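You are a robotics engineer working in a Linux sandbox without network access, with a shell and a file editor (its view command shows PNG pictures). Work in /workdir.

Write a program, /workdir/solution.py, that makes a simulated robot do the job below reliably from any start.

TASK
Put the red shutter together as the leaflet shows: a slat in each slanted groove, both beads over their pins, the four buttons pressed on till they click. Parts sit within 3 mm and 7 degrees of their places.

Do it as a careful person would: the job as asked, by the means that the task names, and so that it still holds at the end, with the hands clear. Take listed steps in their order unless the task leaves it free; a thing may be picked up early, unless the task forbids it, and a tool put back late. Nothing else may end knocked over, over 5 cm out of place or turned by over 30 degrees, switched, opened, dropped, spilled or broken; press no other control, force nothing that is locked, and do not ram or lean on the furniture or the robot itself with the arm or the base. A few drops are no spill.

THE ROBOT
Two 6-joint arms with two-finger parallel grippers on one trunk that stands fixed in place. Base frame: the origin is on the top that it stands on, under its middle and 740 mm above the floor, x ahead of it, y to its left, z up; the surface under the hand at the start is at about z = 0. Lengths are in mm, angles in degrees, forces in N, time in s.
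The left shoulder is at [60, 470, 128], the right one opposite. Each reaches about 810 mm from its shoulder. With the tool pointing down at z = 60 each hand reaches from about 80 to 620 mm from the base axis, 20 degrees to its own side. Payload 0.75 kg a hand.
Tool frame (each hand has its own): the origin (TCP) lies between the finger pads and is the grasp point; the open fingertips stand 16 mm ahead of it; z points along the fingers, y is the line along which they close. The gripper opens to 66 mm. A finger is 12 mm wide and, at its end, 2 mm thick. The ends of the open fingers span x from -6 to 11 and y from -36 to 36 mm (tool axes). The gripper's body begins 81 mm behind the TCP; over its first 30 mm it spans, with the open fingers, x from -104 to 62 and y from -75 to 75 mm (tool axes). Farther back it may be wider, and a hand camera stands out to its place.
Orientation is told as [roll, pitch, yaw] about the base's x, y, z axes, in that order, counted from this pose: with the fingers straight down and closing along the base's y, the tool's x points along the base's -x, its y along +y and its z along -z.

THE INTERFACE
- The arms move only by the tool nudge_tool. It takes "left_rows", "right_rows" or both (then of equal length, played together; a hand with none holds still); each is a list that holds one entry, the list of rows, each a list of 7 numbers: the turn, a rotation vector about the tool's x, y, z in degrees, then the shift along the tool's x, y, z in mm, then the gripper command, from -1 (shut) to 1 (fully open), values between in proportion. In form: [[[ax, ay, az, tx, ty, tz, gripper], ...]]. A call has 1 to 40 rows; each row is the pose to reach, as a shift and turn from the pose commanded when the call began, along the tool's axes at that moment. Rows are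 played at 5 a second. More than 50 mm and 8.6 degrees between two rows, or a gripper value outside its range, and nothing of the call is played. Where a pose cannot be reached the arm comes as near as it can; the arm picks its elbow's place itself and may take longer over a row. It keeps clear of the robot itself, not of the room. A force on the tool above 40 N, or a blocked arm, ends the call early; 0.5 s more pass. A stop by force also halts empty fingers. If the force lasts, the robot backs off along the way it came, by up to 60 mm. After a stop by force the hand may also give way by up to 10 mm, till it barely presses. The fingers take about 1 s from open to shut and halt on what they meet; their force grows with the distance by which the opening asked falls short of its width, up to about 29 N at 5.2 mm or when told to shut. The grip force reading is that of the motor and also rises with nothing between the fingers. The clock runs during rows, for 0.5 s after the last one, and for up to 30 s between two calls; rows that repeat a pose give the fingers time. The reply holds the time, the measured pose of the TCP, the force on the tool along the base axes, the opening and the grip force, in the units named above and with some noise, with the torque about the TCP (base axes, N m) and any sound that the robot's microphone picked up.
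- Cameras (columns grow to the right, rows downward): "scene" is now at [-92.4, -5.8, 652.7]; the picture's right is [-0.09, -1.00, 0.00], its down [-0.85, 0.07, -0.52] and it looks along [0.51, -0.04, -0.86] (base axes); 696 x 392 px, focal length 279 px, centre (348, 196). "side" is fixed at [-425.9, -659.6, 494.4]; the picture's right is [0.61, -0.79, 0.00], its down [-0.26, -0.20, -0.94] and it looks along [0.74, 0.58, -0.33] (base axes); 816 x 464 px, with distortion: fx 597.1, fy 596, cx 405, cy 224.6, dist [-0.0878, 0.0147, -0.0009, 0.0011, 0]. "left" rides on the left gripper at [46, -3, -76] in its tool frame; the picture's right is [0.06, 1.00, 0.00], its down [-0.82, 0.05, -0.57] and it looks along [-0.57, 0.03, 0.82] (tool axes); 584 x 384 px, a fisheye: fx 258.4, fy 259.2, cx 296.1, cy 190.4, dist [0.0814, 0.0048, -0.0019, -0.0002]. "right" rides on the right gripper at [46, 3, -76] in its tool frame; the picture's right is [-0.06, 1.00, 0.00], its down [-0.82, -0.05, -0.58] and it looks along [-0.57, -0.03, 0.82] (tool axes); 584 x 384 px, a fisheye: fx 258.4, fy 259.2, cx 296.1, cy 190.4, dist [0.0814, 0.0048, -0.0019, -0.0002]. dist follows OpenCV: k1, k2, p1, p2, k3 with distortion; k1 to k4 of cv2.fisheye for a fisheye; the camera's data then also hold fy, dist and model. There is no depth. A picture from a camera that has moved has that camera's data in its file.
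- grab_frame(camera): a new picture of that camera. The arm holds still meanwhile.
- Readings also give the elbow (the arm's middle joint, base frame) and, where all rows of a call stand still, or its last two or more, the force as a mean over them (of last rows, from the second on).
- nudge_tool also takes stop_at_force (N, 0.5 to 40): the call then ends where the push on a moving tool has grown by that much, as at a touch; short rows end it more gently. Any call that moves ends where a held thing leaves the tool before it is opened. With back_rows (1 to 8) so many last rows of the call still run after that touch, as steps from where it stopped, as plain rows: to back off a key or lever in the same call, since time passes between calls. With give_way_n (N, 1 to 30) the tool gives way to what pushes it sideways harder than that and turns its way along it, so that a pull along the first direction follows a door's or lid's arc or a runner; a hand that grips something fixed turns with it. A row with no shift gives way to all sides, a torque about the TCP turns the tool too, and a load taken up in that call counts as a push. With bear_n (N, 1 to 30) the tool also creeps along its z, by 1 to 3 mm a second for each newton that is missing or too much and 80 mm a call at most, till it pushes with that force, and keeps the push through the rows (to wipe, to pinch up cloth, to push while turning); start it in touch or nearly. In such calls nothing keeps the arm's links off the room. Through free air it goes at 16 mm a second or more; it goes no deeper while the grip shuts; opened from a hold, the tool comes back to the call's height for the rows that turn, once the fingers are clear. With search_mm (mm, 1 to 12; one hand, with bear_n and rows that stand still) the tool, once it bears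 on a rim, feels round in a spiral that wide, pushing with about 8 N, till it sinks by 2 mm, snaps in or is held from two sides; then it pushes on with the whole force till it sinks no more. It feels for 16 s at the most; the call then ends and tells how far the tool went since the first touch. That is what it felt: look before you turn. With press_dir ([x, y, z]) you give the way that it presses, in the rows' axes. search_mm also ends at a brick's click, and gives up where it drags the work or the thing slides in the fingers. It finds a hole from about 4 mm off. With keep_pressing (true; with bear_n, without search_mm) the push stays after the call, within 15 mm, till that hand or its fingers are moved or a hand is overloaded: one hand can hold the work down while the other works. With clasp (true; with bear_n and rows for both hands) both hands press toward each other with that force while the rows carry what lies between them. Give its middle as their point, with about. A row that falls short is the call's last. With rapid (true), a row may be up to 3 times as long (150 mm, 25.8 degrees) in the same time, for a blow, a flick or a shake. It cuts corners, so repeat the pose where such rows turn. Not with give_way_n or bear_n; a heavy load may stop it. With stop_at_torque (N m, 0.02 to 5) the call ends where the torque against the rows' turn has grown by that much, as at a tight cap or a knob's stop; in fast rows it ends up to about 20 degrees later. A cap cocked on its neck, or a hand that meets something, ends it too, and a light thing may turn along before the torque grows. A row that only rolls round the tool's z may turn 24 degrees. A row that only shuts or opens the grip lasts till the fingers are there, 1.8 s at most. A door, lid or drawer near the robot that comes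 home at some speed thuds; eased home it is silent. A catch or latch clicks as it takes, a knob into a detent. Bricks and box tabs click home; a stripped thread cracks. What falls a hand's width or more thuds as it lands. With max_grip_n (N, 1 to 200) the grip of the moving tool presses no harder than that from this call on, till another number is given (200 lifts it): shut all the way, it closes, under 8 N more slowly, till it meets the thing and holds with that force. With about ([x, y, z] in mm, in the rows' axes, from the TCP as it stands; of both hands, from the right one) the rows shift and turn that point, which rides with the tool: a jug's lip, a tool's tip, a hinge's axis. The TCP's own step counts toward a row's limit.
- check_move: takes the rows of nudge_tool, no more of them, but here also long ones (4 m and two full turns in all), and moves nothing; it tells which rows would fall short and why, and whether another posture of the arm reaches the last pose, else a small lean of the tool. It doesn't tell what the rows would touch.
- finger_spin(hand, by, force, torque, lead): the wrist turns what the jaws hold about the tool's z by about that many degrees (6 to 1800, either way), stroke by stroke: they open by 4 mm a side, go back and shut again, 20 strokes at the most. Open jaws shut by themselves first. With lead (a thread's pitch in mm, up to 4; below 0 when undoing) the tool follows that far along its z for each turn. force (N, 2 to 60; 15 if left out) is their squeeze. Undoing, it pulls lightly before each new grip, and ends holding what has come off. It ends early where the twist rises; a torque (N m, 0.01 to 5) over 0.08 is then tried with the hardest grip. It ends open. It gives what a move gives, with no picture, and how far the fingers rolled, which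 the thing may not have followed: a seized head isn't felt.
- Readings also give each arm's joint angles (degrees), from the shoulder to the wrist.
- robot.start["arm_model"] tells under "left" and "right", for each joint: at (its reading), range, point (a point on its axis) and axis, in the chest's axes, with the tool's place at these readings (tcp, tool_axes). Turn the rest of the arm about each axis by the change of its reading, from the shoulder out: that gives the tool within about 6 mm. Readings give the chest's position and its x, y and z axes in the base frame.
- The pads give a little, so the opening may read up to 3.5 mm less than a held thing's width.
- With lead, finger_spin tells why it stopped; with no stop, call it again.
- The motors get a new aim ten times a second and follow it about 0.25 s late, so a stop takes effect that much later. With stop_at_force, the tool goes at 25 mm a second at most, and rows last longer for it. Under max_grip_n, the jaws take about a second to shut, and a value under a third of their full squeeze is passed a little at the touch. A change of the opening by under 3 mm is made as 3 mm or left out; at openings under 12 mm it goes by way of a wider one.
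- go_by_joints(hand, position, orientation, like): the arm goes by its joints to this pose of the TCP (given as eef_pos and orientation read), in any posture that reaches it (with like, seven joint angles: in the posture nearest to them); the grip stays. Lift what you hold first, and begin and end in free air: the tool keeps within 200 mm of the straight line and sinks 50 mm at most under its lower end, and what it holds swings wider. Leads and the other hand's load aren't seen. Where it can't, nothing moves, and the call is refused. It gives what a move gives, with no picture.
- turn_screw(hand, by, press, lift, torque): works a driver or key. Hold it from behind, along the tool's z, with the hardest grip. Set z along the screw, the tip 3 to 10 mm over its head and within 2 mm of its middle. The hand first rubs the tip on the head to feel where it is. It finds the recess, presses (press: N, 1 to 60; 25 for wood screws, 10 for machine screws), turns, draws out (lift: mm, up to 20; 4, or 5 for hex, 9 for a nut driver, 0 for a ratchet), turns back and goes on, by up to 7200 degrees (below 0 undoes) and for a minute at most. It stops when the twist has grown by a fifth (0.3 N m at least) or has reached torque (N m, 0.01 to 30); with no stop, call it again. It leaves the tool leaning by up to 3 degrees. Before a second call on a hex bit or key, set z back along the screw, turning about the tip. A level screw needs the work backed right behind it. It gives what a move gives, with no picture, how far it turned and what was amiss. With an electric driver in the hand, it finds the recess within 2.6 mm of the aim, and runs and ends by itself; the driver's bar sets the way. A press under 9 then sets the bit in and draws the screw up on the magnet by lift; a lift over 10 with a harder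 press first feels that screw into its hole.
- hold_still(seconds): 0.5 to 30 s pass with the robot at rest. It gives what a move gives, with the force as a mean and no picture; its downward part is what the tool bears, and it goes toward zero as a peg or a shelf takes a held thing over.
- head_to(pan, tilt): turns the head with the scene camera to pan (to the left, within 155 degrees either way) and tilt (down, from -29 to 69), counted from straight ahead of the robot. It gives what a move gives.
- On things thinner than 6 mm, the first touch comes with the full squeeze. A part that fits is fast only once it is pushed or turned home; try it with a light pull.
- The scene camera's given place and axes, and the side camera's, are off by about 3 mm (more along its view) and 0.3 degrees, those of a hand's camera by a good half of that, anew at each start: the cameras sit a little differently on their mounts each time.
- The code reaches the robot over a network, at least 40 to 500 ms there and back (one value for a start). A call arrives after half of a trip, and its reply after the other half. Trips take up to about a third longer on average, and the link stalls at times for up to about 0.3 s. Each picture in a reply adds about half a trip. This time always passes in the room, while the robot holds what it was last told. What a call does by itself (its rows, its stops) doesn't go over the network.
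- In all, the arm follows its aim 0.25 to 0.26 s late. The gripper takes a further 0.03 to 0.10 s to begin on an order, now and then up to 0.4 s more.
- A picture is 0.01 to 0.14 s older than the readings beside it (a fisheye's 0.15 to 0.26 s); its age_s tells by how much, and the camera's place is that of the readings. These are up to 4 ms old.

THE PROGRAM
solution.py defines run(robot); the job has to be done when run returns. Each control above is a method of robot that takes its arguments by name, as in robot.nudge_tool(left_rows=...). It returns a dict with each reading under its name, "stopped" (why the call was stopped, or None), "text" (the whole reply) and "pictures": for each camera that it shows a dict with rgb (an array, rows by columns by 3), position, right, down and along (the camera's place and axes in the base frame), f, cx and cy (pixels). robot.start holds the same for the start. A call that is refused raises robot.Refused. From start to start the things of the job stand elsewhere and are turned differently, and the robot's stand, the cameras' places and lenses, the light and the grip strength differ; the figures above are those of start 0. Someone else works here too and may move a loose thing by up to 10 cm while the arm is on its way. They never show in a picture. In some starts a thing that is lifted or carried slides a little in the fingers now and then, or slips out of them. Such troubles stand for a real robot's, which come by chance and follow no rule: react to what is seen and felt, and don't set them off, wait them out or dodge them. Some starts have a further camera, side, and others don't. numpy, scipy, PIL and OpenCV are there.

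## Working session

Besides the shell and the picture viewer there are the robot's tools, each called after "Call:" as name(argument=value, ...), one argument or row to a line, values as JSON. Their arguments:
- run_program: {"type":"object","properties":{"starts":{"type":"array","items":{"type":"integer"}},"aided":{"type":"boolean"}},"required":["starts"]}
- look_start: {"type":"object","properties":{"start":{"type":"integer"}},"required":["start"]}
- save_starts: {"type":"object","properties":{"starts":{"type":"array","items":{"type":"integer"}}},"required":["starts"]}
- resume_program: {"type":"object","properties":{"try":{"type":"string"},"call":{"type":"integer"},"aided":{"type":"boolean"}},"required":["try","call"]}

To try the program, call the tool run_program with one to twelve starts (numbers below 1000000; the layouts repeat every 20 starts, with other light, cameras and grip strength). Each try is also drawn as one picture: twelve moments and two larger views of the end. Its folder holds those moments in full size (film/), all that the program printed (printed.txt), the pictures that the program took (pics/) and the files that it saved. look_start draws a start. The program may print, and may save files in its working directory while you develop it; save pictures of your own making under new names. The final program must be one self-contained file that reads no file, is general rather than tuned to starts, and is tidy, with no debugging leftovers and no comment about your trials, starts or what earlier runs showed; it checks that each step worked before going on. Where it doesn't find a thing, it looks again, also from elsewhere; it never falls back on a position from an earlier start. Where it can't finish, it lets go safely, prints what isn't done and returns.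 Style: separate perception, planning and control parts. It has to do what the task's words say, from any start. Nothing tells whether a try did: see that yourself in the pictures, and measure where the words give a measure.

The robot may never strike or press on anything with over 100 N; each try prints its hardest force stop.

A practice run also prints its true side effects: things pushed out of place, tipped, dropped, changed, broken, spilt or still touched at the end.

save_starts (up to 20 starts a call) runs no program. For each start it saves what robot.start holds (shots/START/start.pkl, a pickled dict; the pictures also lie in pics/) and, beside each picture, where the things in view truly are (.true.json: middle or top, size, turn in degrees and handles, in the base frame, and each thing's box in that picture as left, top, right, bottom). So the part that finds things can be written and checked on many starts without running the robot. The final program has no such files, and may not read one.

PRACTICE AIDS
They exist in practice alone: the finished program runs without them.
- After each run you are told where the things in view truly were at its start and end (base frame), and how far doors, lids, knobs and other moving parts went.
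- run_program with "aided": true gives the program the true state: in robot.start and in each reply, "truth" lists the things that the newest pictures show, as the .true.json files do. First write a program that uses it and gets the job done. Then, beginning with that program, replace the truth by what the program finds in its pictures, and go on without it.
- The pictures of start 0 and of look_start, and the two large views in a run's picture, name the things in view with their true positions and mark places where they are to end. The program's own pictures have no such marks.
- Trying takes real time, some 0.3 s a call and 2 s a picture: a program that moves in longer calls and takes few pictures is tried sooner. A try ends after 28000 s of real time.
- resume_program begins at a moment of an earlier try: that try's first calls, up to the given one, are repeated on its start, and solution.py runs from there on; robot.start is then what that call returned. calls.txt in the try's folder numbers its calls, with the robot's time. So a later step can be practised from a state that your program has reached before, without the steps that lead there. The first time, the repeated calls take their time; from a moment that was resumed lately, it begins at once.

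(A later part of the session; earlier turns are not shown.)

```bash
cd /workdir && wc -l src/*.py && cat src/00_head.py src/a_geometry.py src/b_parts.py src/c_vision.py
```

```text
    9 src/00_head.py
  126 src/a_geometry.py
   34 src/b_parts.py
  187 src/c_vision.py
   47 src/d_shapes.py
   94 src/d_x_search.py
  196 src/d_y_bench.py
  148 src/e_kinematics.py
  137 src/f_planning.py
  177 src/f_z_plans.py
  165 src/g_arm.py
  366 src/h_job.py
 1686 total
import copy
import functools
import itertools

import cv2
import numpy as np
from scipy.spatial.transform import Rotation
from scipy.stats import qmc

# ============================== geometry ==============================

X, Y, Z = np.eye(3)
DOWN = np.diag([-1.0, 1.0, -1.0])       # tool axes with the fingers straight down


def pose(position=(0, 0, 0), turn=(0, 0, 0)):
    """4 x 4 transform from a shift and a rotation vector in degrees."""
    out = np.eye(4)
    out[:3, :3] = cv2.Rodrigues(np.radians(np.asarray(turn, float)))[0]
    out[:3, 3] = position
    return out


def turned(vector):
    return pose(turn=vector)


def from_axes(rotation, position):
    out = np.eye(4)
    u, _, v = np.linalg.svd(np.asarray(rotation, float))
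    out[:3, :3], out[:3, 3] = u @ v, position
    return out


def tool_pose(position, angles=(0, 0, 0)):
    """Tool pose from a position and [roll, pitch, yaw] as the robot tells them."""
    return from_axes(Rotation.from_euler("xyz", angles, degrees=True).as_matrix() @ DOWN, position)


def inv(t):
    out = np.eye(4)
    out[:3, :3] = t[:3, :3].T
    out[:3, 3] = -t[:3, :3].T @ t[:3, 3]
    return out


def apply(t, points):
    return np.asarray(points, float) @ t[:3, :3].T + t[:3, 3]


def turn_of(t):
    return Rotation.from_matrix(t[:3, :3]).as_rotvec(degrees=True)


def gap(a, b):
    """Shift and turn that lead from pose a to pose b, along the axes that both are given in."""
    return np.r_[b[:3, 3] - a[:3, 3], turn_of(b @ inv(a))]


def nudged(t, step):
    """Pose t after the shift and turn that gap() tells."""
    out = turned(step[3:]) @ t
    out[:3, 3] = t[:3, 3] + step[:3]
    return out


def steps_between(a, b, most_shift, most_turn):
    """Evenly spaced poses that lead from a to b, the last of them b."""
    way = gap(a, b)
    count = int(np.ceil(max(norm(way[:3]) / most_shift, norm(way[3:]) / most_turn, 1e-6)))
    return [nudged(a, way * i / count) for i in range(1, count + 1)]


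def shifted(t, shift):
    return pose(shift) @ t


def lifted(place, by):
    return place @ pose((0, 0, by))


def unit(v):
    v = np.asarray(v, float)
    return v / np.maximum(np.linalg.norm(v, axis=-1, keepdims=True), 1e-9)


def norm(v):
    return float(np.linalg.norm(v))


def heading(t):
    return float(np.degrees(np.arctan2(t[1, 0], t[0, 0])))


def box_distance(local, half):
    over = np.abs(local) - half
    return np.linalg.norm(np.maximum(over, 0), axis=-1) + np.minimum(over.max(-1), 0)


class Box:
    """A block: the pose of its middle and its size."""

    def __init__(self, place, size):
        self.place, self.half = place, np.asarray(size, float) / 2

    @staticmethod
    def between(low, high):
        low, high = np.minimum(low, high), np.maximum(low, high)
        return Box(pose((low + high) / 2), high - low)

    def moved(self, t):
        return Box(t @ self.place, 2 * self.half)

    def grown(self, by):
        return Box(self.place, 2 * (self.half + by))

    def distance(self, points):
        return box_distance(apply(inv(self.place), points), self.half)

    def surface(self, spacing):
        steps = [np.linspace(-1, 1, 1 + int(np.ceil(2 * h / spacing))) for h in self.half]
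        grid = np.stack(np.meshgrid(*steps), -1).reshape(-1, 3)
        return apply(self.place, grid[np.abs(grid).max(1) == 1] * self.half)

    def hides(self, points, eye):
        """Whether the block lies between each point and the eye."""
        back = inv(self.place)
        start = apply(back, points)
        way = apply(back, eye) - start
        way = np.where(np.abs(way) < 1e-9, 1e-9, way)
        a, b = (-self.half - start) / way, (self.half - start) / way
        enter, leave = np.minimum(a, b).max(-1), np.maximum(a, b).min(-1)
        return (enter < leave) & (leave > 0) & (enter < 1)



# ============================== the kit ==============================
# Frame axes: origin on the table under its middle, y along it and away from the heart, z up.
# A part's axes: origin in its middle, x along it, z up as it is to be taken.

FRAME_TOP, FRAME_FOOT = 51.0, 9.0
SLANT = 30.0
MOUTHS = -119.4 + 33.0 * np.arange(9)
SLAT = np.array([158.0, 7.0, 36.0])
BEAD = np.array([350.0, 27.0, 9.0])
BUTTON = np.array([18.0, 18.0, 16.0])
STILE, PIN_SPAN, PIN_TOP = 86.5, 130.0, 70.0
COMB_FLOOR, REST_TOP = 6.0, 12.0
GROOVE_DEPTH = 21.8                     # down the slant, from a groove's mouth to the middle of its slat

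SIZES = {"slat": SLAT, "bead": BEAD, "button": BUTTON}
COUNTS = {"slat": 9, "bead": 2, "button": 4}

GROOVES = [pose((0, y, FRAME_TOP), (SLANT, 0, 0)) @ pose((0, 0, -GROOVE_DEPTH)) for y in MOUTHS]
BEAD_SEATS = [pose((s * STILE, 0, FRAME_TOP + BEAD[2] / 2), (0, 0, 90)) for s in (1, -1)]
BUTTON_SEATS = [pose((s * STILE, t * PIN_SPAN, FRAME_TOP + BEAD[2] + BUTTON[2] / 2)) for s in (1, -1) for t in (-1, 1)]

SEATS = {"slat": GROOVES, "bead": BEAD_SEATS, "button": BUTTON_SEATS}

FRAME_BLOCKS = [Box.between((70 * s, -200, FRAME_FOOT), (100 * s, 200, FRAME_TOP)) for s in (1, -1)] + [
    Box.between((-70, -200, FRAME_FOOT), (70, -135.5, FRAME_TOP)),
    Box.between((-70, 180.4, FRAME_FOOT), (70, 200, FRAME_TOP))]
PINS = [Box(pose((*seat[:2, 3], (FRAME_TOP + PIN_TOP) / 2)), (6, 6, PIN_TOP - FRAME_TOP)) for seat in BUTTON_SEATS]
JIG = [block for s in (1, -1) for block in (Box.between((-113, 166 * s, 0), (113, 200 * s, 27)),
                                            Box.between((-32, 200 * s, 0), (32, 213 * s, 27)))]
STANDS = {"slat": [Box.between((-62, -22, -24), (62, 22, -4))],       # what a part waits on, in its own axes
          "bead": [Box.between((80 * s, -28, -16), (94 * s, 28, -4.5)) for s in (1, -1)], "button": []}
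LEAFLET = Box(pose((193, 0, 135), (0, 29, 0)), (6, 414, 310))       # it stands somewhere along y

# ============================== perception ==============================

GAMMA = 1.5


class View:
    """A picture with its camera's lens and the place that the robot gives for it."""

    def __init__(self, picture):
        self.rgb = cv2.GaussianBlur(np.asarray(picture["rgb"], np.float32) ** GAMMA, (0, 0), 0.6) ** (1 / GAMMA)
        self.size = np.array(self.rgb.shape[1::-1])
        self.focal = np.array([picture["f"], picture.get("fy", picture["f"])], float)
        self.centre = np.array([picture["cx"], picture["cy"]], float) - 0.5
        self.fisheye = picture.get("model") == "fisheye"
        self.k = np.r_[picture.get("dist", []), np.zeros(4)][:4]
        axes = np.array([picture["right"], picture["down"], picture["along"]], float).T
        self.place = from_axes(axes, picture["position"])
        self.fingers_in_front = True        # whether black means a finger that hides things

    def bend(self, t):
        t2, k = t * t, self.k
        return 1 + t2 * (k[0] + t2 * (k[1] + t2 * (k[2] + t2 * k[3])))

    def pixels(self, points):
        """Where points, given in the camera's axes, show."""
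        if self.fisheye:
            off = np.hypot(points[..., 0], points[..., 1]) + 1e-9
            angle = np.minimum(np.arctan2(off, points[..., 2]), 1.6)
            scale = angle * self.bend(angle) / off
        else:
            scale = 1 / np.maximum(points[..., 2], 1e-3)
        return points[..., :2] * scale[..., None] * self.focal + self.centre

    def rays(self, pixels):
        flat = (np.asarray(pixels, float) - self.centre) / self.focal
        off = np.linalg.norm(flat, axis=-1, keepdims=True) + 1e-9
        angle = off if self.fisheye else np.arctan(off)
        for _ in range(10 if self.fisheye else 0):
            angle = off / self.bend(angle)
        return np.concatenate([flat / off * np.sin(angle), np.cos(angle)], -1)

    def on_level(self, pixels, height, place):
        """The points at that height which show at these pixels, with the camera at place."""
        way = self.rays(pixels) @ place[:3, :3].T
        return place[:3, 3] + way * ((height - place[2, 3]) / np.minimum(way[..., 2:], -1e-3))

    def shows(self, pixels, margin=4):
        inside = ((pixels > margin) & (pixels < self.size - 1 - margin)).all(-1)
        if self.fisheye:
            inside &= np.linalg.norm(pixels - self.centre, axis=-1) < 0.5 * self.size[0] - margin
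        return inside

    def colours(self, pixels):
        flat = pixels.reshape(-1, pixels.shape[-2], 2).astype(np.float32)
        out = cv2.remap(self.rgb, flat, None, cv2.INTER_LINEAR, borderMode=cv2.BORDER_REPLICATE)
        return out.reshape(pixels.shape[:-1] + (3,))


def ramp(value, low, high):
    return np.clip((value - low) / (high - low), 0, 1)


def red(c):
    return ramp((c[..., 0] - 2 * c[..., 1] + c[..., 2]) / (c[..., 0] + 40), 0.08, 0.2) * ramp(c[..., 0], 35, 55) \
        * ramp(c[..., 0] - c[..., 2], 15, 35)


def green(c):
    return ramp((2 * c[..., 1] - c[..., 0] - c[..., 2]) / (c[..., 1] + 30), 0.07, 0.14) \
        * ramp(c[..., 1] - c[..., 0], 0, 8)


def pale(c):
    top = c.max(-1)
    return (1 - ramp((top - c.min(-1)) / (top + 10), 0.3, 0.42)) * ramp(top, 70, 100) * (1 - green(c))


def black(c):
    tint = np.maximum(1.6 * (c[..., 0] - c[..., 1]), 4 * (c[..., 1] - np.maximum(c[..., 0], c[..., 2])))
    return 1 - ramp(np.maximum(c.max(-1), tint + 15), 55, 75)


def edge(a, b, first, second, smooth=False):
    """Sample points along a straight edge, each with its direction and the normals of its two faces."""
    a, b = np.asarray(a, float), np.asarray(b, float)
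    trim = min(1.5 / norm(b - a), 0.3)
    return [(a + t * (b - a), unit(b - a), unit(first), unit(second), np.full(3, smooth))
            for t in np.linspace(trim, 1 - trim, max(4, int(norm(b - a) / 4)))]


def rim(middle, radius, count, first, second, smooth=False):
    """Sample points round a level circle between two faces, whose normals rise by these angles from outward."""
    outs = [np.array([np.cos(a), np.sin(a), 0]) for a in np.arange(count) * 2 * np.pi / count]
    normal = lambda out, rise: out * np.cos(np.radians(rise)) + Z * np.sin(np.radians(rise))
    return [(middle + radius * out, np.cross(Z, out), normal(out, first), normal(out, second), np.full(3, smooth)) for out in outs]


class Shape:
    """A solid's edges, its paint, and the blocks of it that may hide an edge."""

    def __init__(self, edges, paint, solids=()):
        self.points, self.along, self.first, self.second, smooth = np.concatenate(edges).transpose(1, 0, 2)
        self.edge = np.repeat(np.arange(len(edges)), [len(samples) for samples in edges])
        self.smooth, self.paint, self.solids = smooth[:, 0] > 0, paint, list(solids)

    def visible(self, view, seen, blockers):
        """Edge points in view, for the pose `seen` in the camera's axes: index, pixel, outward normal, crease."""
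        eye = inv(seen)[:3, 3]
        sight = unit(eye - self.points)
        one, two = (sight * self.first).sum(1), (sight * self.second).sum(1)
        pixels = view.pixels(apply(seen, self.points))
        keep = np.where(self.smooth, one * two < 0, np.maximum(one, two) > 0.1) & view.shows(pixels)
        lifted = self.points + 0.3 * (self.first + self.second)
        for box in self.solids + [b.moved(inv(seen)) for b in blockers]:
            keep[keep] = ~box.hides(lifted[keep], eye)
        index = np.flatnonzero(keep)
        own = np.where(((one > 0.1) | (one > two))[index, None], self.first[index], self.second[index])
        other = self.first[index] + self.second[index] - own
        inward = own * (own * other).sum(1, keepdims=True) - other
        tangent = unit(view.pixels(apply(seen, self.points[index] + 0.2 * self.along[index])) - pixels[index])
        normal = tangent[:, ::-1] * [1, -1]
        side = view.pixels(apply(seen, self.points[index] + 0.2 * inward)) - pixels[index]
        normal *= -np.sign((side * normal).sum(1, keepdims=True))
        return index, pixels[index], normal, np.minimum(one, two)[index] > 0


def find_edges(view, pixels, normals, crease, paint, reach):
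    """Searches along each normal for where the paint ends: offset in pixels, found, hidden by a finger."""
    steps = np.arange(-reach - 2.5, reach + 2.6, 0.5)
    strip = view.colours(pixels[:, None] + normals[:, None] * steps[:, None])
    inner = (strip[:, 0:-10] + strip[:, 1:-9] + strip[:, 2:-8]) / 3
    outer = (strip[:, 8:-2] + strip[:, 9:-1] + strip[:, 10:]) / 3
    change = inner - outer
    light = strip ** GAMMA
    slope = ((light[:, 4:-6] - light[:, 6:-4]) * unit(change)).sum(-1)
    offsets = steps[5:-5]
    score = np.minimum(np.linalg.norm(change, axis=-1), 90) * paint(inner) * (1 - black(outer) * view.fingers_in_front)
    score *= np.where(crease[:, None], change.sum(-1) > 0, 1)
    if reach > 6:
        score *= np.where(crease[:, None], 1, 1 - 0.6 * paint(outer))
    score *= 1 - 0.5 * (offsets / reach) ** 2
    peak = (slope[:, 1:-1] >= slope[:, :-2]) & (slope[:, 1:-1] > slope[:, 2:])
    best = (score[:, 1:-1] * peak).argmax(1) + 1
    row = np.arange(len(best))
    before, at, after = slope[row, best - 1], slope[row, best], slope[row, best + 1]
    fine = 0.25 * (before - after) / np.minimum(before - 2 * at + after, -1e-6)
    found = (score[row, best] > 16) & peak[row, best - 1]
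    middle = len(offsets) // 2
    hidden = np.maximum(black(inner[:, middle]), black(outer[:, middle])) * view.fingers_in_front > 0.5
    return offsets[best] + np.clip(fine, -0.3, 0.3), found, hidden


class Fit:
    """A pose in the camera's axes, with how well the picture bears it out."""

    def __init__(self, seen, count, share, covariance):
        self.seen, self.count, self.share, self.covariance = seen, count, share, covariance


def fit_shape(view, shape, seen, spread, reaches=(8, 5, 3, 2), pivot=None, blockers=()):
    """Moves the shape from the pose `seen` till its edges lie on the picture's.

    spread holds the uncertainty of that pose: three shifts and three turns in the axes `pivot`."""
    pivot = np.eye(4) if pivot is None else pivot
    local, state, weight = inv(pivot) @ seen, np.zeros(6), 1 / np.asarray(spread, float) ** 2
    placed = lambda s: pivot @ pose(s[:3], s[3:]) @ local
    for reach in reaches:
        index, pixels, normals, crease = shape.visible(view, placed(state), blockers)
        if len(index) < 6:
            return Fit(seen, 0, 0.0, np.diag(1 / weight))
        offsets, found, hidden = find_edges(view, pixels, normals, crease, shape.paint, reach)
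        points, normals = shape.points[index[found]], normals[found]
        marks = pixels[found] + normals * offsets[found, None]
        misfit = lambda s: ((view.pixels(apply(placed(s), points)) - marks) * normals).sum(1)
        for scale in (reach / 2, reach / 4, reach / 5):
            errors = misfit(state)
            slopes = np.stack([(misfit(state + 0.01 * d) - errors) / 0.01 for d in np.eye(6)], 1)
            trust = 1 / (1 + (errors / scale) ** 2) ** 2 / (0.5 * reach) ** 2
            information = slopes.T @ (slopes * trust[:, None]) + np.diag(weight)
            state = state - np.linalg.solve(information, slopes.T @ (errors * trust) + weight * state)
    matched = index[found][np.abs(misfit(state)) < 0.8]
    hits, tests = (np.bincount(shape.edge[i], minlength=shape.edge[-1] + 1) for i in (matched, index[found | ~hidden]))
    votes = np.minimum(tests, 6)
    share = (votes * hits / np.maximum(tests, 1)).sum() / max(votes.sum(), 1)
    return Fit(placed(state), len(matched), share, np.linalg.inv(information))
```

```bash
cd /workdir && cat src/d_shapes.py src/d_x_search.py src/d_y_bench.py
```

```text
def frame_shape():
    top, foot, edges = FRAME_TOP, FRAME_FOOT, []
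    outer, inner, deep, first, last = 99.65, 70.27, 80.18, -135.5, 180.4
    for s in (1, -1):
        edges += [((outer * s, -200, top), (outer * s, 200, top), Z, s * X),
                  ((outer * s, -165, foot), (outer * s, 165, foot), -Z, s * X),
                  ((-outer, 199.7 * s, top), (outer, 199.7 * s, top), Z, s * Y),
                  ((inner * s, first, foot), (inner * s, 160, foot), -Z, -s * X)]
        corners = np.r_[first, np.c_[MOUTHS - 6.5, MOUTHS + 6.5].ravel(), last]
        edges += [((inner * s, a, top), (inner * s, b, top), Z, -s * X) for a, b in corners.reshape(-1, 2)]
        for y in MOUTHS:
            edges += [((inner * s, y - 6.5, top), (deep * s, y - 6.5, top), Z, Y + Z),
                      ((inner * s, y + 6.5, top), (deep * s, y + 6.5, top), Z, -Y),
                      ((deep * s, y - 6.5, top), (deep * s, y + 6.5, top), Z, -s * X)]
    edges += [((-inner, first, top), (inner, first, top), Z, Y), ((-inner, last, top), (inner, last, top), Z, -Y),
              ((-inner, first, foot), (inner, first, foot), -Z, Y)]
    return Shape([edge(*e) for e in edges], red, FRAME_BLOCKS)


def top_edges(size):
    half = np.asarray(size) / 2
    return [edge((Z + out - along) * half, (Z + out + along) * half, Z, out) for out, along in ((X, Y), (-X, Y), (Y, X), (-Y, X))]


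def outline(size):
    """A block's twelve edges, of which only those count that bound it in a picture."""
    half = np.asarray(size) / 2
    return [edge((a + b - along) * half, (a + b + along) * half, a, b, True)
            for along, one, two in ((X, Y, Z), (Y, Z, X), (Z, X, Y)) for a in (one, -one) for b in (two, -two)]


def end_edges(size):
    """The upper and lower edge of each end, of which those count that bound it in a picture."""
    half = np.asarray(size) / 2
    return [edge((end + face - Y) * half, (end + face + Y) * half, face, end, True) for end in (X, -X) for face in (Z, -Z)]


FRAME_SHAPE = frame_shape()
SLAT_SHAPE = Shape(top_edges(SLAT), pale)
HELD_SLAT_SHAPE = Shape(top_edges(SLAT)[2:] + end_edges(SLAT), pale)
OUTLINE_SHAPE = Shape(outline(SLAT), pale)
BEAD_SHAPE = Shape(top_edges(BEAD - [0.5, 0.5, 0]) + [rim(X * s * PIN_SPAN + Z * 4.5, 3.6, 32, 90, 180) for s in (1, -1)], red)
CAP_SHAPE = Shape([rim(Z * 6.3, 8.0, 36, 80, 9)], pale)
BUTTON_SHAPE = Shape([rim(Z * 6.3, 8.0, 48, 80, 12, True) + rim(Z * 2.5, 8.8, 48, 12, 0, True), rim(-Z * 8, 8.5, 48, 0, -90, True)], pale)
SHAPES = {"slat": [SLAT_SHAPE], "bead": [BEAD_SHAPE], "button": [BUTTON_SHAPE, CAP_SHAPE]}
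HELD_SHAPES = {"slat": HELD_SLAT_SHAPE, "bead": BEAD_SHAPE, "button": BUTTON_SHAPE}

class Plan:
    """A picture redrawn as seen from straight above, for one height: a square of the table."""

    def __init__(self, view, middle, side, height, step, ignored=()):
        self.middle, self.step, self.height = np.asarray(middle, float)[:2], step, height
        self.count = int(side / step) // 2 * 2 + 1
        spread = (np.arange(self.count) - self.count // 2) * step
        x, y = np.meshgrid(self.middle[0] + spread, self.middle[1] + spread)
        self.points = np.stack([x, y, np.full_like(x, height)], -1)
        local = apply(inv(view.place), self.points)
        pixels = view.pixels(local)
        self.rgb = view.colours(pixels)
        self.known = (view.shows(pixels, 1) & (local[..., 2] > 0)) * (1 - black(self.rgb))
        floor = view.place[:3, 3] + (self.points - view.place[:3, 3]) * view.place[2, 3] / (view.place[2, 3] - height)
        for block in ignored:
            self.known[block.hides(floor, view.place[:3, 3])] = 0

    def turned(self, image, yaw):
        turn = cv2.getRotationMatrix2D((self.count // 2,) * 2, float(yaw), 1)
        return cv2.warpAffine(np.float32(image), turn, (self.count, self.count))

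    def place(self, row, column, yaw):
        offset = (np.array([column, row]) - self.count // 2) * self.step
        return pose((*self.middle, self.height), (0, 0, yaw)) @ pose((*offset, 0))

    def mean(self, image, length, width, ahead=0.0, aside=0.0):
        """At each place, the mean over a strip that lies ahead of it and aside."""
        size = tuple(int(max(1, round(s / self.step)) // 2 * 2 + 1) for s in (length, width))
        shift = (-int(round(aside / self.step)), -int(round(ahead / self.step)))
        return np.roll(cv2.blur(image, size, borderType=cv2.BORDER_CONSTANT), shift, (0, 1))

    def bars(self, value, length, width, margin, least, yaws=range(-90, 90, 3)):
        """Bars of this size within which the value is higher than all round: their poses, best first."""
        found = []
        for yaw in yaws:
            known, image = self.turned(self.known, yaw), self.turned(value * self.known, yaw)
            strip = lambda *s: (self.mean(image, *s) + 1e-4) / (self.mean(known, *s) + 1e-2)
            thirds = [strip(length / 3, 0.6 * width, a * length / 3) for a in (-1, 0, 1)]
            inside = (np.minimum.reduce(thirds) + sum(thirds) / 3) / 2
            sides = np.maximum(*[strip(length, 4, 0, s * (width / 2 + margin)) for s in (1, -1)])
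            ends = sum(strip(12, 0.6 * width, s * (length / 2 + 8)) for s in (1, -1)) / 2
            score = inside - 0.75 * sides - 0.25 * ends
            peaks = (score > least) & (score >= cv2.dilate(score, np.ones((7, 15))))
            found += [(score[r, c], self.place(r, c, yaw)) for r, c in np.argwhere(peaks)]
        kept = []
        for score, place in sorted(found, key=lambda item: -item[0]):
            apart = [np.abs(apply(inv(other), place[:3, 3])) for _, other in kept]
            if all(a[0] > 0.8 * length or a[1] > width / 2 + 12 for a in apart):
                kept.append((score, place))
        return kept

    def dots(self, value, least):
        """Round spots of a button's size within which the value is higher than all round, best first."""
        reach = int(22 / self.step)
        radius = np.hypot(*np.mgrid[-reach:reach + 1, -reach:reach + 1]) * self.step
        over = lambda image, mask: cv2.filter2D(np.float32(image), -1, np.float32(mask / mask.sum()))
        ring = (radius > 16) & (radius < 21)
        score = over(value * self.known, radius < 9) - over(value * self.known, ring) / (over(self.known, ring) + 1e-3)
        plain = over(np.maximum(green(self.rgb), red(self.rgb)) * self.known, ring) > 0.55 * over(self.known, ring) + 0.1
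        peaks = (score > least) & (score >= cv2.dilate(score, np.uint8(radius < 15))) & plain
        return sorted(((score[r, c], self.place(r, c, 0)) for r, c in np.argwhere(peaks)), key=lambda item: -item[0])


def whiteness(rgb):
    return np.log(np.clip(rgb.min(-1), 60, None) / 60) * (1 - red(rgb))


def spot_frame(view):
    """The frame's rough pose: the best place for a red ring with a broad end."""
    plan, best = Plan(view, (330, 0), 1000, FRAME_TOP, 4), (0, None)
    for yaw in range(-21, 22, 3):
        paint = plan.turned(red(plan.rgb), yaw)
        ring = [plan.mean(paint, 24, 390, s * 85, 0) for s in (1, -1)]
        ring += [plan.mean(paint, 140, 56, 0, -168), plan.mean(paint, 140, 14, 0, 190)]
        around = [plan.mean(paint, 12, 390, 110, 0), plan.mean(paint, 70, 280, -30, 22)]
        around += [plan.mean(paint, 190, 16, 0, s * 212) for s in (1, -1)]
        score = (sum(ring) - sum(around)) / 4
        row, column = np.unravel_index(score.argmax(), score.shape)
        if score[row, column] > best[0]:
            best = (score[row, column], shifted(plan.place(row, column, yaw), -Z * FRAME_TOP))
    return best


def spot_leaflet(view, frame):
    """The leaflet, which stands behind the frame: a block round the best place for a pale sheet."""
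    shifts, half = np.arange(-500, 501, 5.0), int(LEAFLET.half[1] / 5)
    y, z = np.meshgrid(shifts, np.linspace(-70, 145, 30))
    pixels = view.pixels(apply(inv(view.place) @ frame @ LEAFLET.place, np.stack([0 * y, y, z], -1)))
    shown = view.shows(pixels)
    profile = (pale(view.colours(pixels)) * shown).sum(0) / (shown.sum(0) + 1)
    window = np.r_[-np.ones(8), np.ones(8), np.full(2 * half - 15, 0.3), np.ones(8), -np.ones(8)]
    shift = shifts[np.convolve(profile, window, "same").argmax()]
    return Box(frame @ shifted(LEAFLET.place, Y * shift), 2 * LEAFLET.half + Y * 20)

CONVINCING, LIKELY = 0.8, 0.7        # shares of a shape's edges that a picture bears out
SLIDDEN = [3, 1.5, 3, 0.2, 2.5, 0.5]
PLAY = {"slat": ([2, 1.5, 0.3, 0.2, 2.5, 0.5], SLIDDEN), "bead": (SLIDDEN,),        # how a part may sit in the fingers,
        "button": ([2, 1, 0.2, 0.1, 0.5, 0.1],)}                                     # the likeliest first


def fit_in(view, shape, place, spread, reaches, blockers=(), pivot=None, tries=1):
    """Fits a shape from a guess in the base frame, and from other starts round it till one is convincing.

    The spread counts along the axes of the pivot, or else of the guess."""
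    back = inv(view.place)
    pivot, blockers = back @ (place if pivot is None else pivot), [block.moved(back) for block in blockers]
    best = fit_shape(view, shape, back @ place, spread, reaches, pivot, blockers)
    for i, start in enumerate(qmc.Halton(6, scramble=False).random(tries)[1:]):
        if best.share >= CONVINCING:
            break
        step = (2 * start - 1) * np.asarray(spread) * (1.5 + 2.5 * i / tries)
        fit = fit_shape(view, shape, pivot @ pose(step[:3], step[3:]) @ inv(pivot) @ back @ place, spread, reaches, pivot, blockers)
        if fit.share * min(fit.count, 30) > best.share * min(best.count, 30):
            best = fit
    best.place = view.place @ best.seen
    return best


def best_along(view, shape, fit, step, spread, blockers=(), pivot=None):
    """For a shape that looks much the same a step or two along: the fit that matches most."""
    fits = [fit_in(view, shape, fit.place @ pose(step * count), spread, (6, 4, 3, 2), blockers, pivot) for count in (0, -1, 1, -2, 2)]
    return max(fits, key=lambda fit: fit.count)


def fit_part(view, shapes, place, spread, blockers=(), pivot=None, tries=30):
    """The best fit of one of a part's shapes, or None if the picture bears none out."""
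    fits = [fit_in(view, shape, place, spread, (14, 10, 7, 5, 3, 2), blockers, pivot, tries) for shape in shapes]
    return max((fit for fit in fits if fit.share > LIKELY and fit.count >= 15), key=lambda fit: fit.share, default=None)


class Part:
    """A part: its kind, where it was last seen, the seat that it is meant for, and whether it is in."""

    def __init__(self, kind, place):
        self.kind, self.place, self.seat, self.seated = kind, place, None, False

    def block(self):
        return Box(self.place, SIZES[self.kind])


class Bench:
    """What is known of the things on the table, and how pictures keep that up to date."""

    def __init__(self, view, arms):
        self.arms, self.parts, self.stands = arms, [], []
        self.feet, self.post = robot_feet([arm.chain for arm in arms]), rod(Z * 90, view.place[:3, 3], 50)
        self.frame = self.leaflet = self.calibration = None

    def find_frame(self, view):
        score, rough = spot_frame(view)
        if score < 0.5:
            return False
        fit = fit_in(view, FRAME_SHAPE, rough, [6, 6, 3, 0.4, 0.4, 2], (5, 3, 2))
        if fit.share < 0.5:
            return False
        self.frame = pose((*fit.place[:2, 3], 0), (0, 0, heading(fit.place)))
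        self.leaflet = spot_leaflet(view, self.frame)
        self.calibration = Calibration(self.arms, self.frame)
        return True

    def resting(self, without=()):
        return [p for p in self.parts if p not in without and all(p is not arm.part for arm in self.arms)]

    def loose(self, kind):
        return [p for p in self.resting() if p.kind == kind and not p.seated]

    def free_seats(self, kind):
        return [seat for seat in SEATS[kind] if not any(p.seated and p.seat is seat for p in self.parts)]

    def forget(self, part, near):
        """Gives up what is known of a part, and of loose ones like it that may have been moved with it."""
        close = lambda place: norm(place[:2, 3] - near[:2]) < 150
        self.parts = [p for p in self.parts if p is not part and not (p in self.loose(part.kind) and close(p.place))]
        self.stands = [(kind, block) for kind, block in self.stands if kind != part.kind or not close(block.place)]

    def lacking(self, kind):
        return COUNTS[kind] - sum(part.kind == kind for part in self.parts)

    def frame_blocks(self, grown=0.0):
        return [block.moved(self.frame).grown(grown) for block in FRAME_BLOCKS]

    def obstacles(self, without=()):
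        fixed = self.feet + [self.post, self.leaflet] + [block.moved(self.frame) for block in PINS + JIG + FRAME_BLOCKS]
        return fixed + [block for _, block in self.stands] + [p.block() for p in self.resting(without)]

    def blockers(self, arm, view, without=None):
        """What may hide an edge from this hand's camera."""
        out = [p.block().grown(0.8) for p in self.resting([without])]
        if arm.part and arm.part is not without:
            out.append(Box(view.tool @ arm.held, SIZES[arm.part.kind]).grown(2))
        return out

    def see_frame(self, arm, view):
        """The frame's pose as this picture has it, or else as it is known; the calibration learns from it."""
        if not self.free_seats("bead"):
            return self.frame
        blockers = self.blockers(arm, view)
        if self.calibration.count(arm) < 4:
            fit = fit_in(view, FRAME_SHAPE, self.frame, [5, 5, 5, 3, 3, 3], (30, 22, 15, 10, 6, 4, 3, 2), blockers, view.place, 20)
            fit = best_along(view, FRAME_SHAPE, fit, Y * (MOUTHS[1] - MOUTHS[0]), [5, 5, 5, 3, 3, 3], blockers, view.place)
        else:
            fit = fit_in(view, FRAME_SHAPE, self.frame, [1.5, 1.5, 1.5, 0.4, 0.4, 0.4], (8, 5, 3, 2), blockers, view.place, 12)
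        if fit.share < LIKELY or fit.count < 60:
            return self.frame
        self.calibration.learn_frame(arm, view.joints, fit)
        arm.locate(view)
        self.frame = self.calibration.frame()
        return view.place @ fit.seen

    def see_loose(self, arm, view, part):
        """Finds a part near where it was last seen."""
        spread = [6, 6, 0.1, 0.1, 0.1, 0.1] if part.kind == "button" else [5, 5, 0.4, 0.5, 0.2, 2]
        fit = fit_part(view, SHAPES[part.kind], part.place, spread, self.blockers(arm, view, part) + self.frame_blocks())
        if fit:
            part.place = fit.place
        return bool(fit)

    def see_held(self, arm, view):
        """Finds how the part sits in the fingers."""
        kind, place = arm.part.kind, view.tool @ arm.held
        for spread in PLAY[kind]:
            fit = fit_part(view, [HELD_SHAPES[kind]], place, spread, pivot=view.tool, tries=40)
            if fit:
                if kind == "bead":
                    fit = best_along(view, BEAD_SHAPE, fit, X * 3, spread, pivot=view.tool)
                if kind == "slat":
                    self.calibration.learn_grip(arm, fit.seen)
                arm.held = arm.chain.mount @ fit.seen
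                return True
        return False

    def see_standing(self, arm, view, height):
        """The same for a button whose middle is known to be at this height."""
        place = view.tool @ arm.held
        eye, way = view.place[:3, 3], place[:3, 3] - view.place[:3, 3]
        place[:3, 3] = eye + way * (height - eye[2]) / way[2]
        fit = fit_part(view, [BUTTON_SHAPE], place, [2, 2, 0.05, 0.1, 0.1, 0.1])
        if fit:
            arm.held = arm.chain.mount @ fit.seen
        return bool(fit)

    @staticmethod
    def see_offered(view, place):
        """The pose of a slat that the other hand holds out at about this place, or None."""
        view.fingers_in_front = False
        for spread in ([2, 2, 2, 0.5, 0.5, 0.5], [4, 3, 3, 0.5, 3, 2]):
            fit = fit_part(view, [HELD_SLAT_SHAPE], place, spread, tries=40)
            if fit:
                return fit.place

    def see_seated(self, arm, view, part):
        """The part's pose in the axes of the seat that it should be in, or None."""
        target = self.see_frame(arm, view) @ part.seat
        fit = fit_part(view, SHAPES[part.kind], target, [1, 1, 4, 1, 1, 0.3], self.blockers(arm, view, part) + self.frame_blocks(-1)[2:])
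        return fit and inv(target) @ fit.place

    def spot(self, view, kind, middle, side, step):
        """Rough poses, best first, of what looks like a loose part in a square of the table."""
        ignored = [self.leaflet, Box.between((-104, -204, 0), (104, 204, PIN_TOP)).moved(self.frame)] + self.feet
        if kind == "slat":
            plan = Plan(view, middle, side, COMB_FLOOR + SLAT[2], step, ignored)
            found = plan.bars(whiteness(plan.rgb), SLAT[0], SLAT[1], 5, 0.22)
        elif kind == "bead":
            plan = Plan(view, middle, side, REST_TOP + BEAD[2], step, ignored)
            found = plan.bars(red(plan.rgb), BEAD[0], BEAD[1], 11, 0.6)
        else:
            plan = Plan(view, middle, side, 10, step, ignored + [p.block().grown(5) for p in self.loose("slat")])
            found = [(score, shifted(place, Z * (BUTTON[2] - 10))) for score, place in plan.dots(whiteness(plan.rgb), 0.3)]
        return [Part(kind, lifted(place, -SIZES[kind][2] / 2)) for _, place in found]

    def is_new(self, part):
        return all(p.block().distance(part.place[:3, 3]) > 8 for p in self.resting())

    def hints(self, view, kind):
        """What the scene camera takes for loose parts that are not known yet."""
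        fit = fit_in(view, FRAME_SHAPE, self.frame, [4, 4, 4, 0.4, 0.4, 0.4], (5, 3, 2),
                     [p.block() for p in self.resting() if p.seated], view.place)
        if fit.share > 0.5:
            view.place = self.frame @ inv(fit.seen)
        found = self.spot(view, kind, (250, 0), 1200, 3 if kind == "bead" else 2)
        return [part for part in found if -150 < part.place[0, 3] < 700 and abs(part.place[1, 3]) < 590]

    def find(self, arm, view, kind, near):
        """Adds the parts of this kind that a hand's picture shows near a place."""
        for part in self.spot(view, kind, near, 640 if kind == "bead" else 460, 1.5)[:10]:
            if self.lacking(kind) and self.is_new(part) and self.see_loose(arm, view, part) and self.is_new(part):
                self.parts.append(part)
                self.stands += [(kind, block.moved(part.place)) for block in STANDS[kind]]
```

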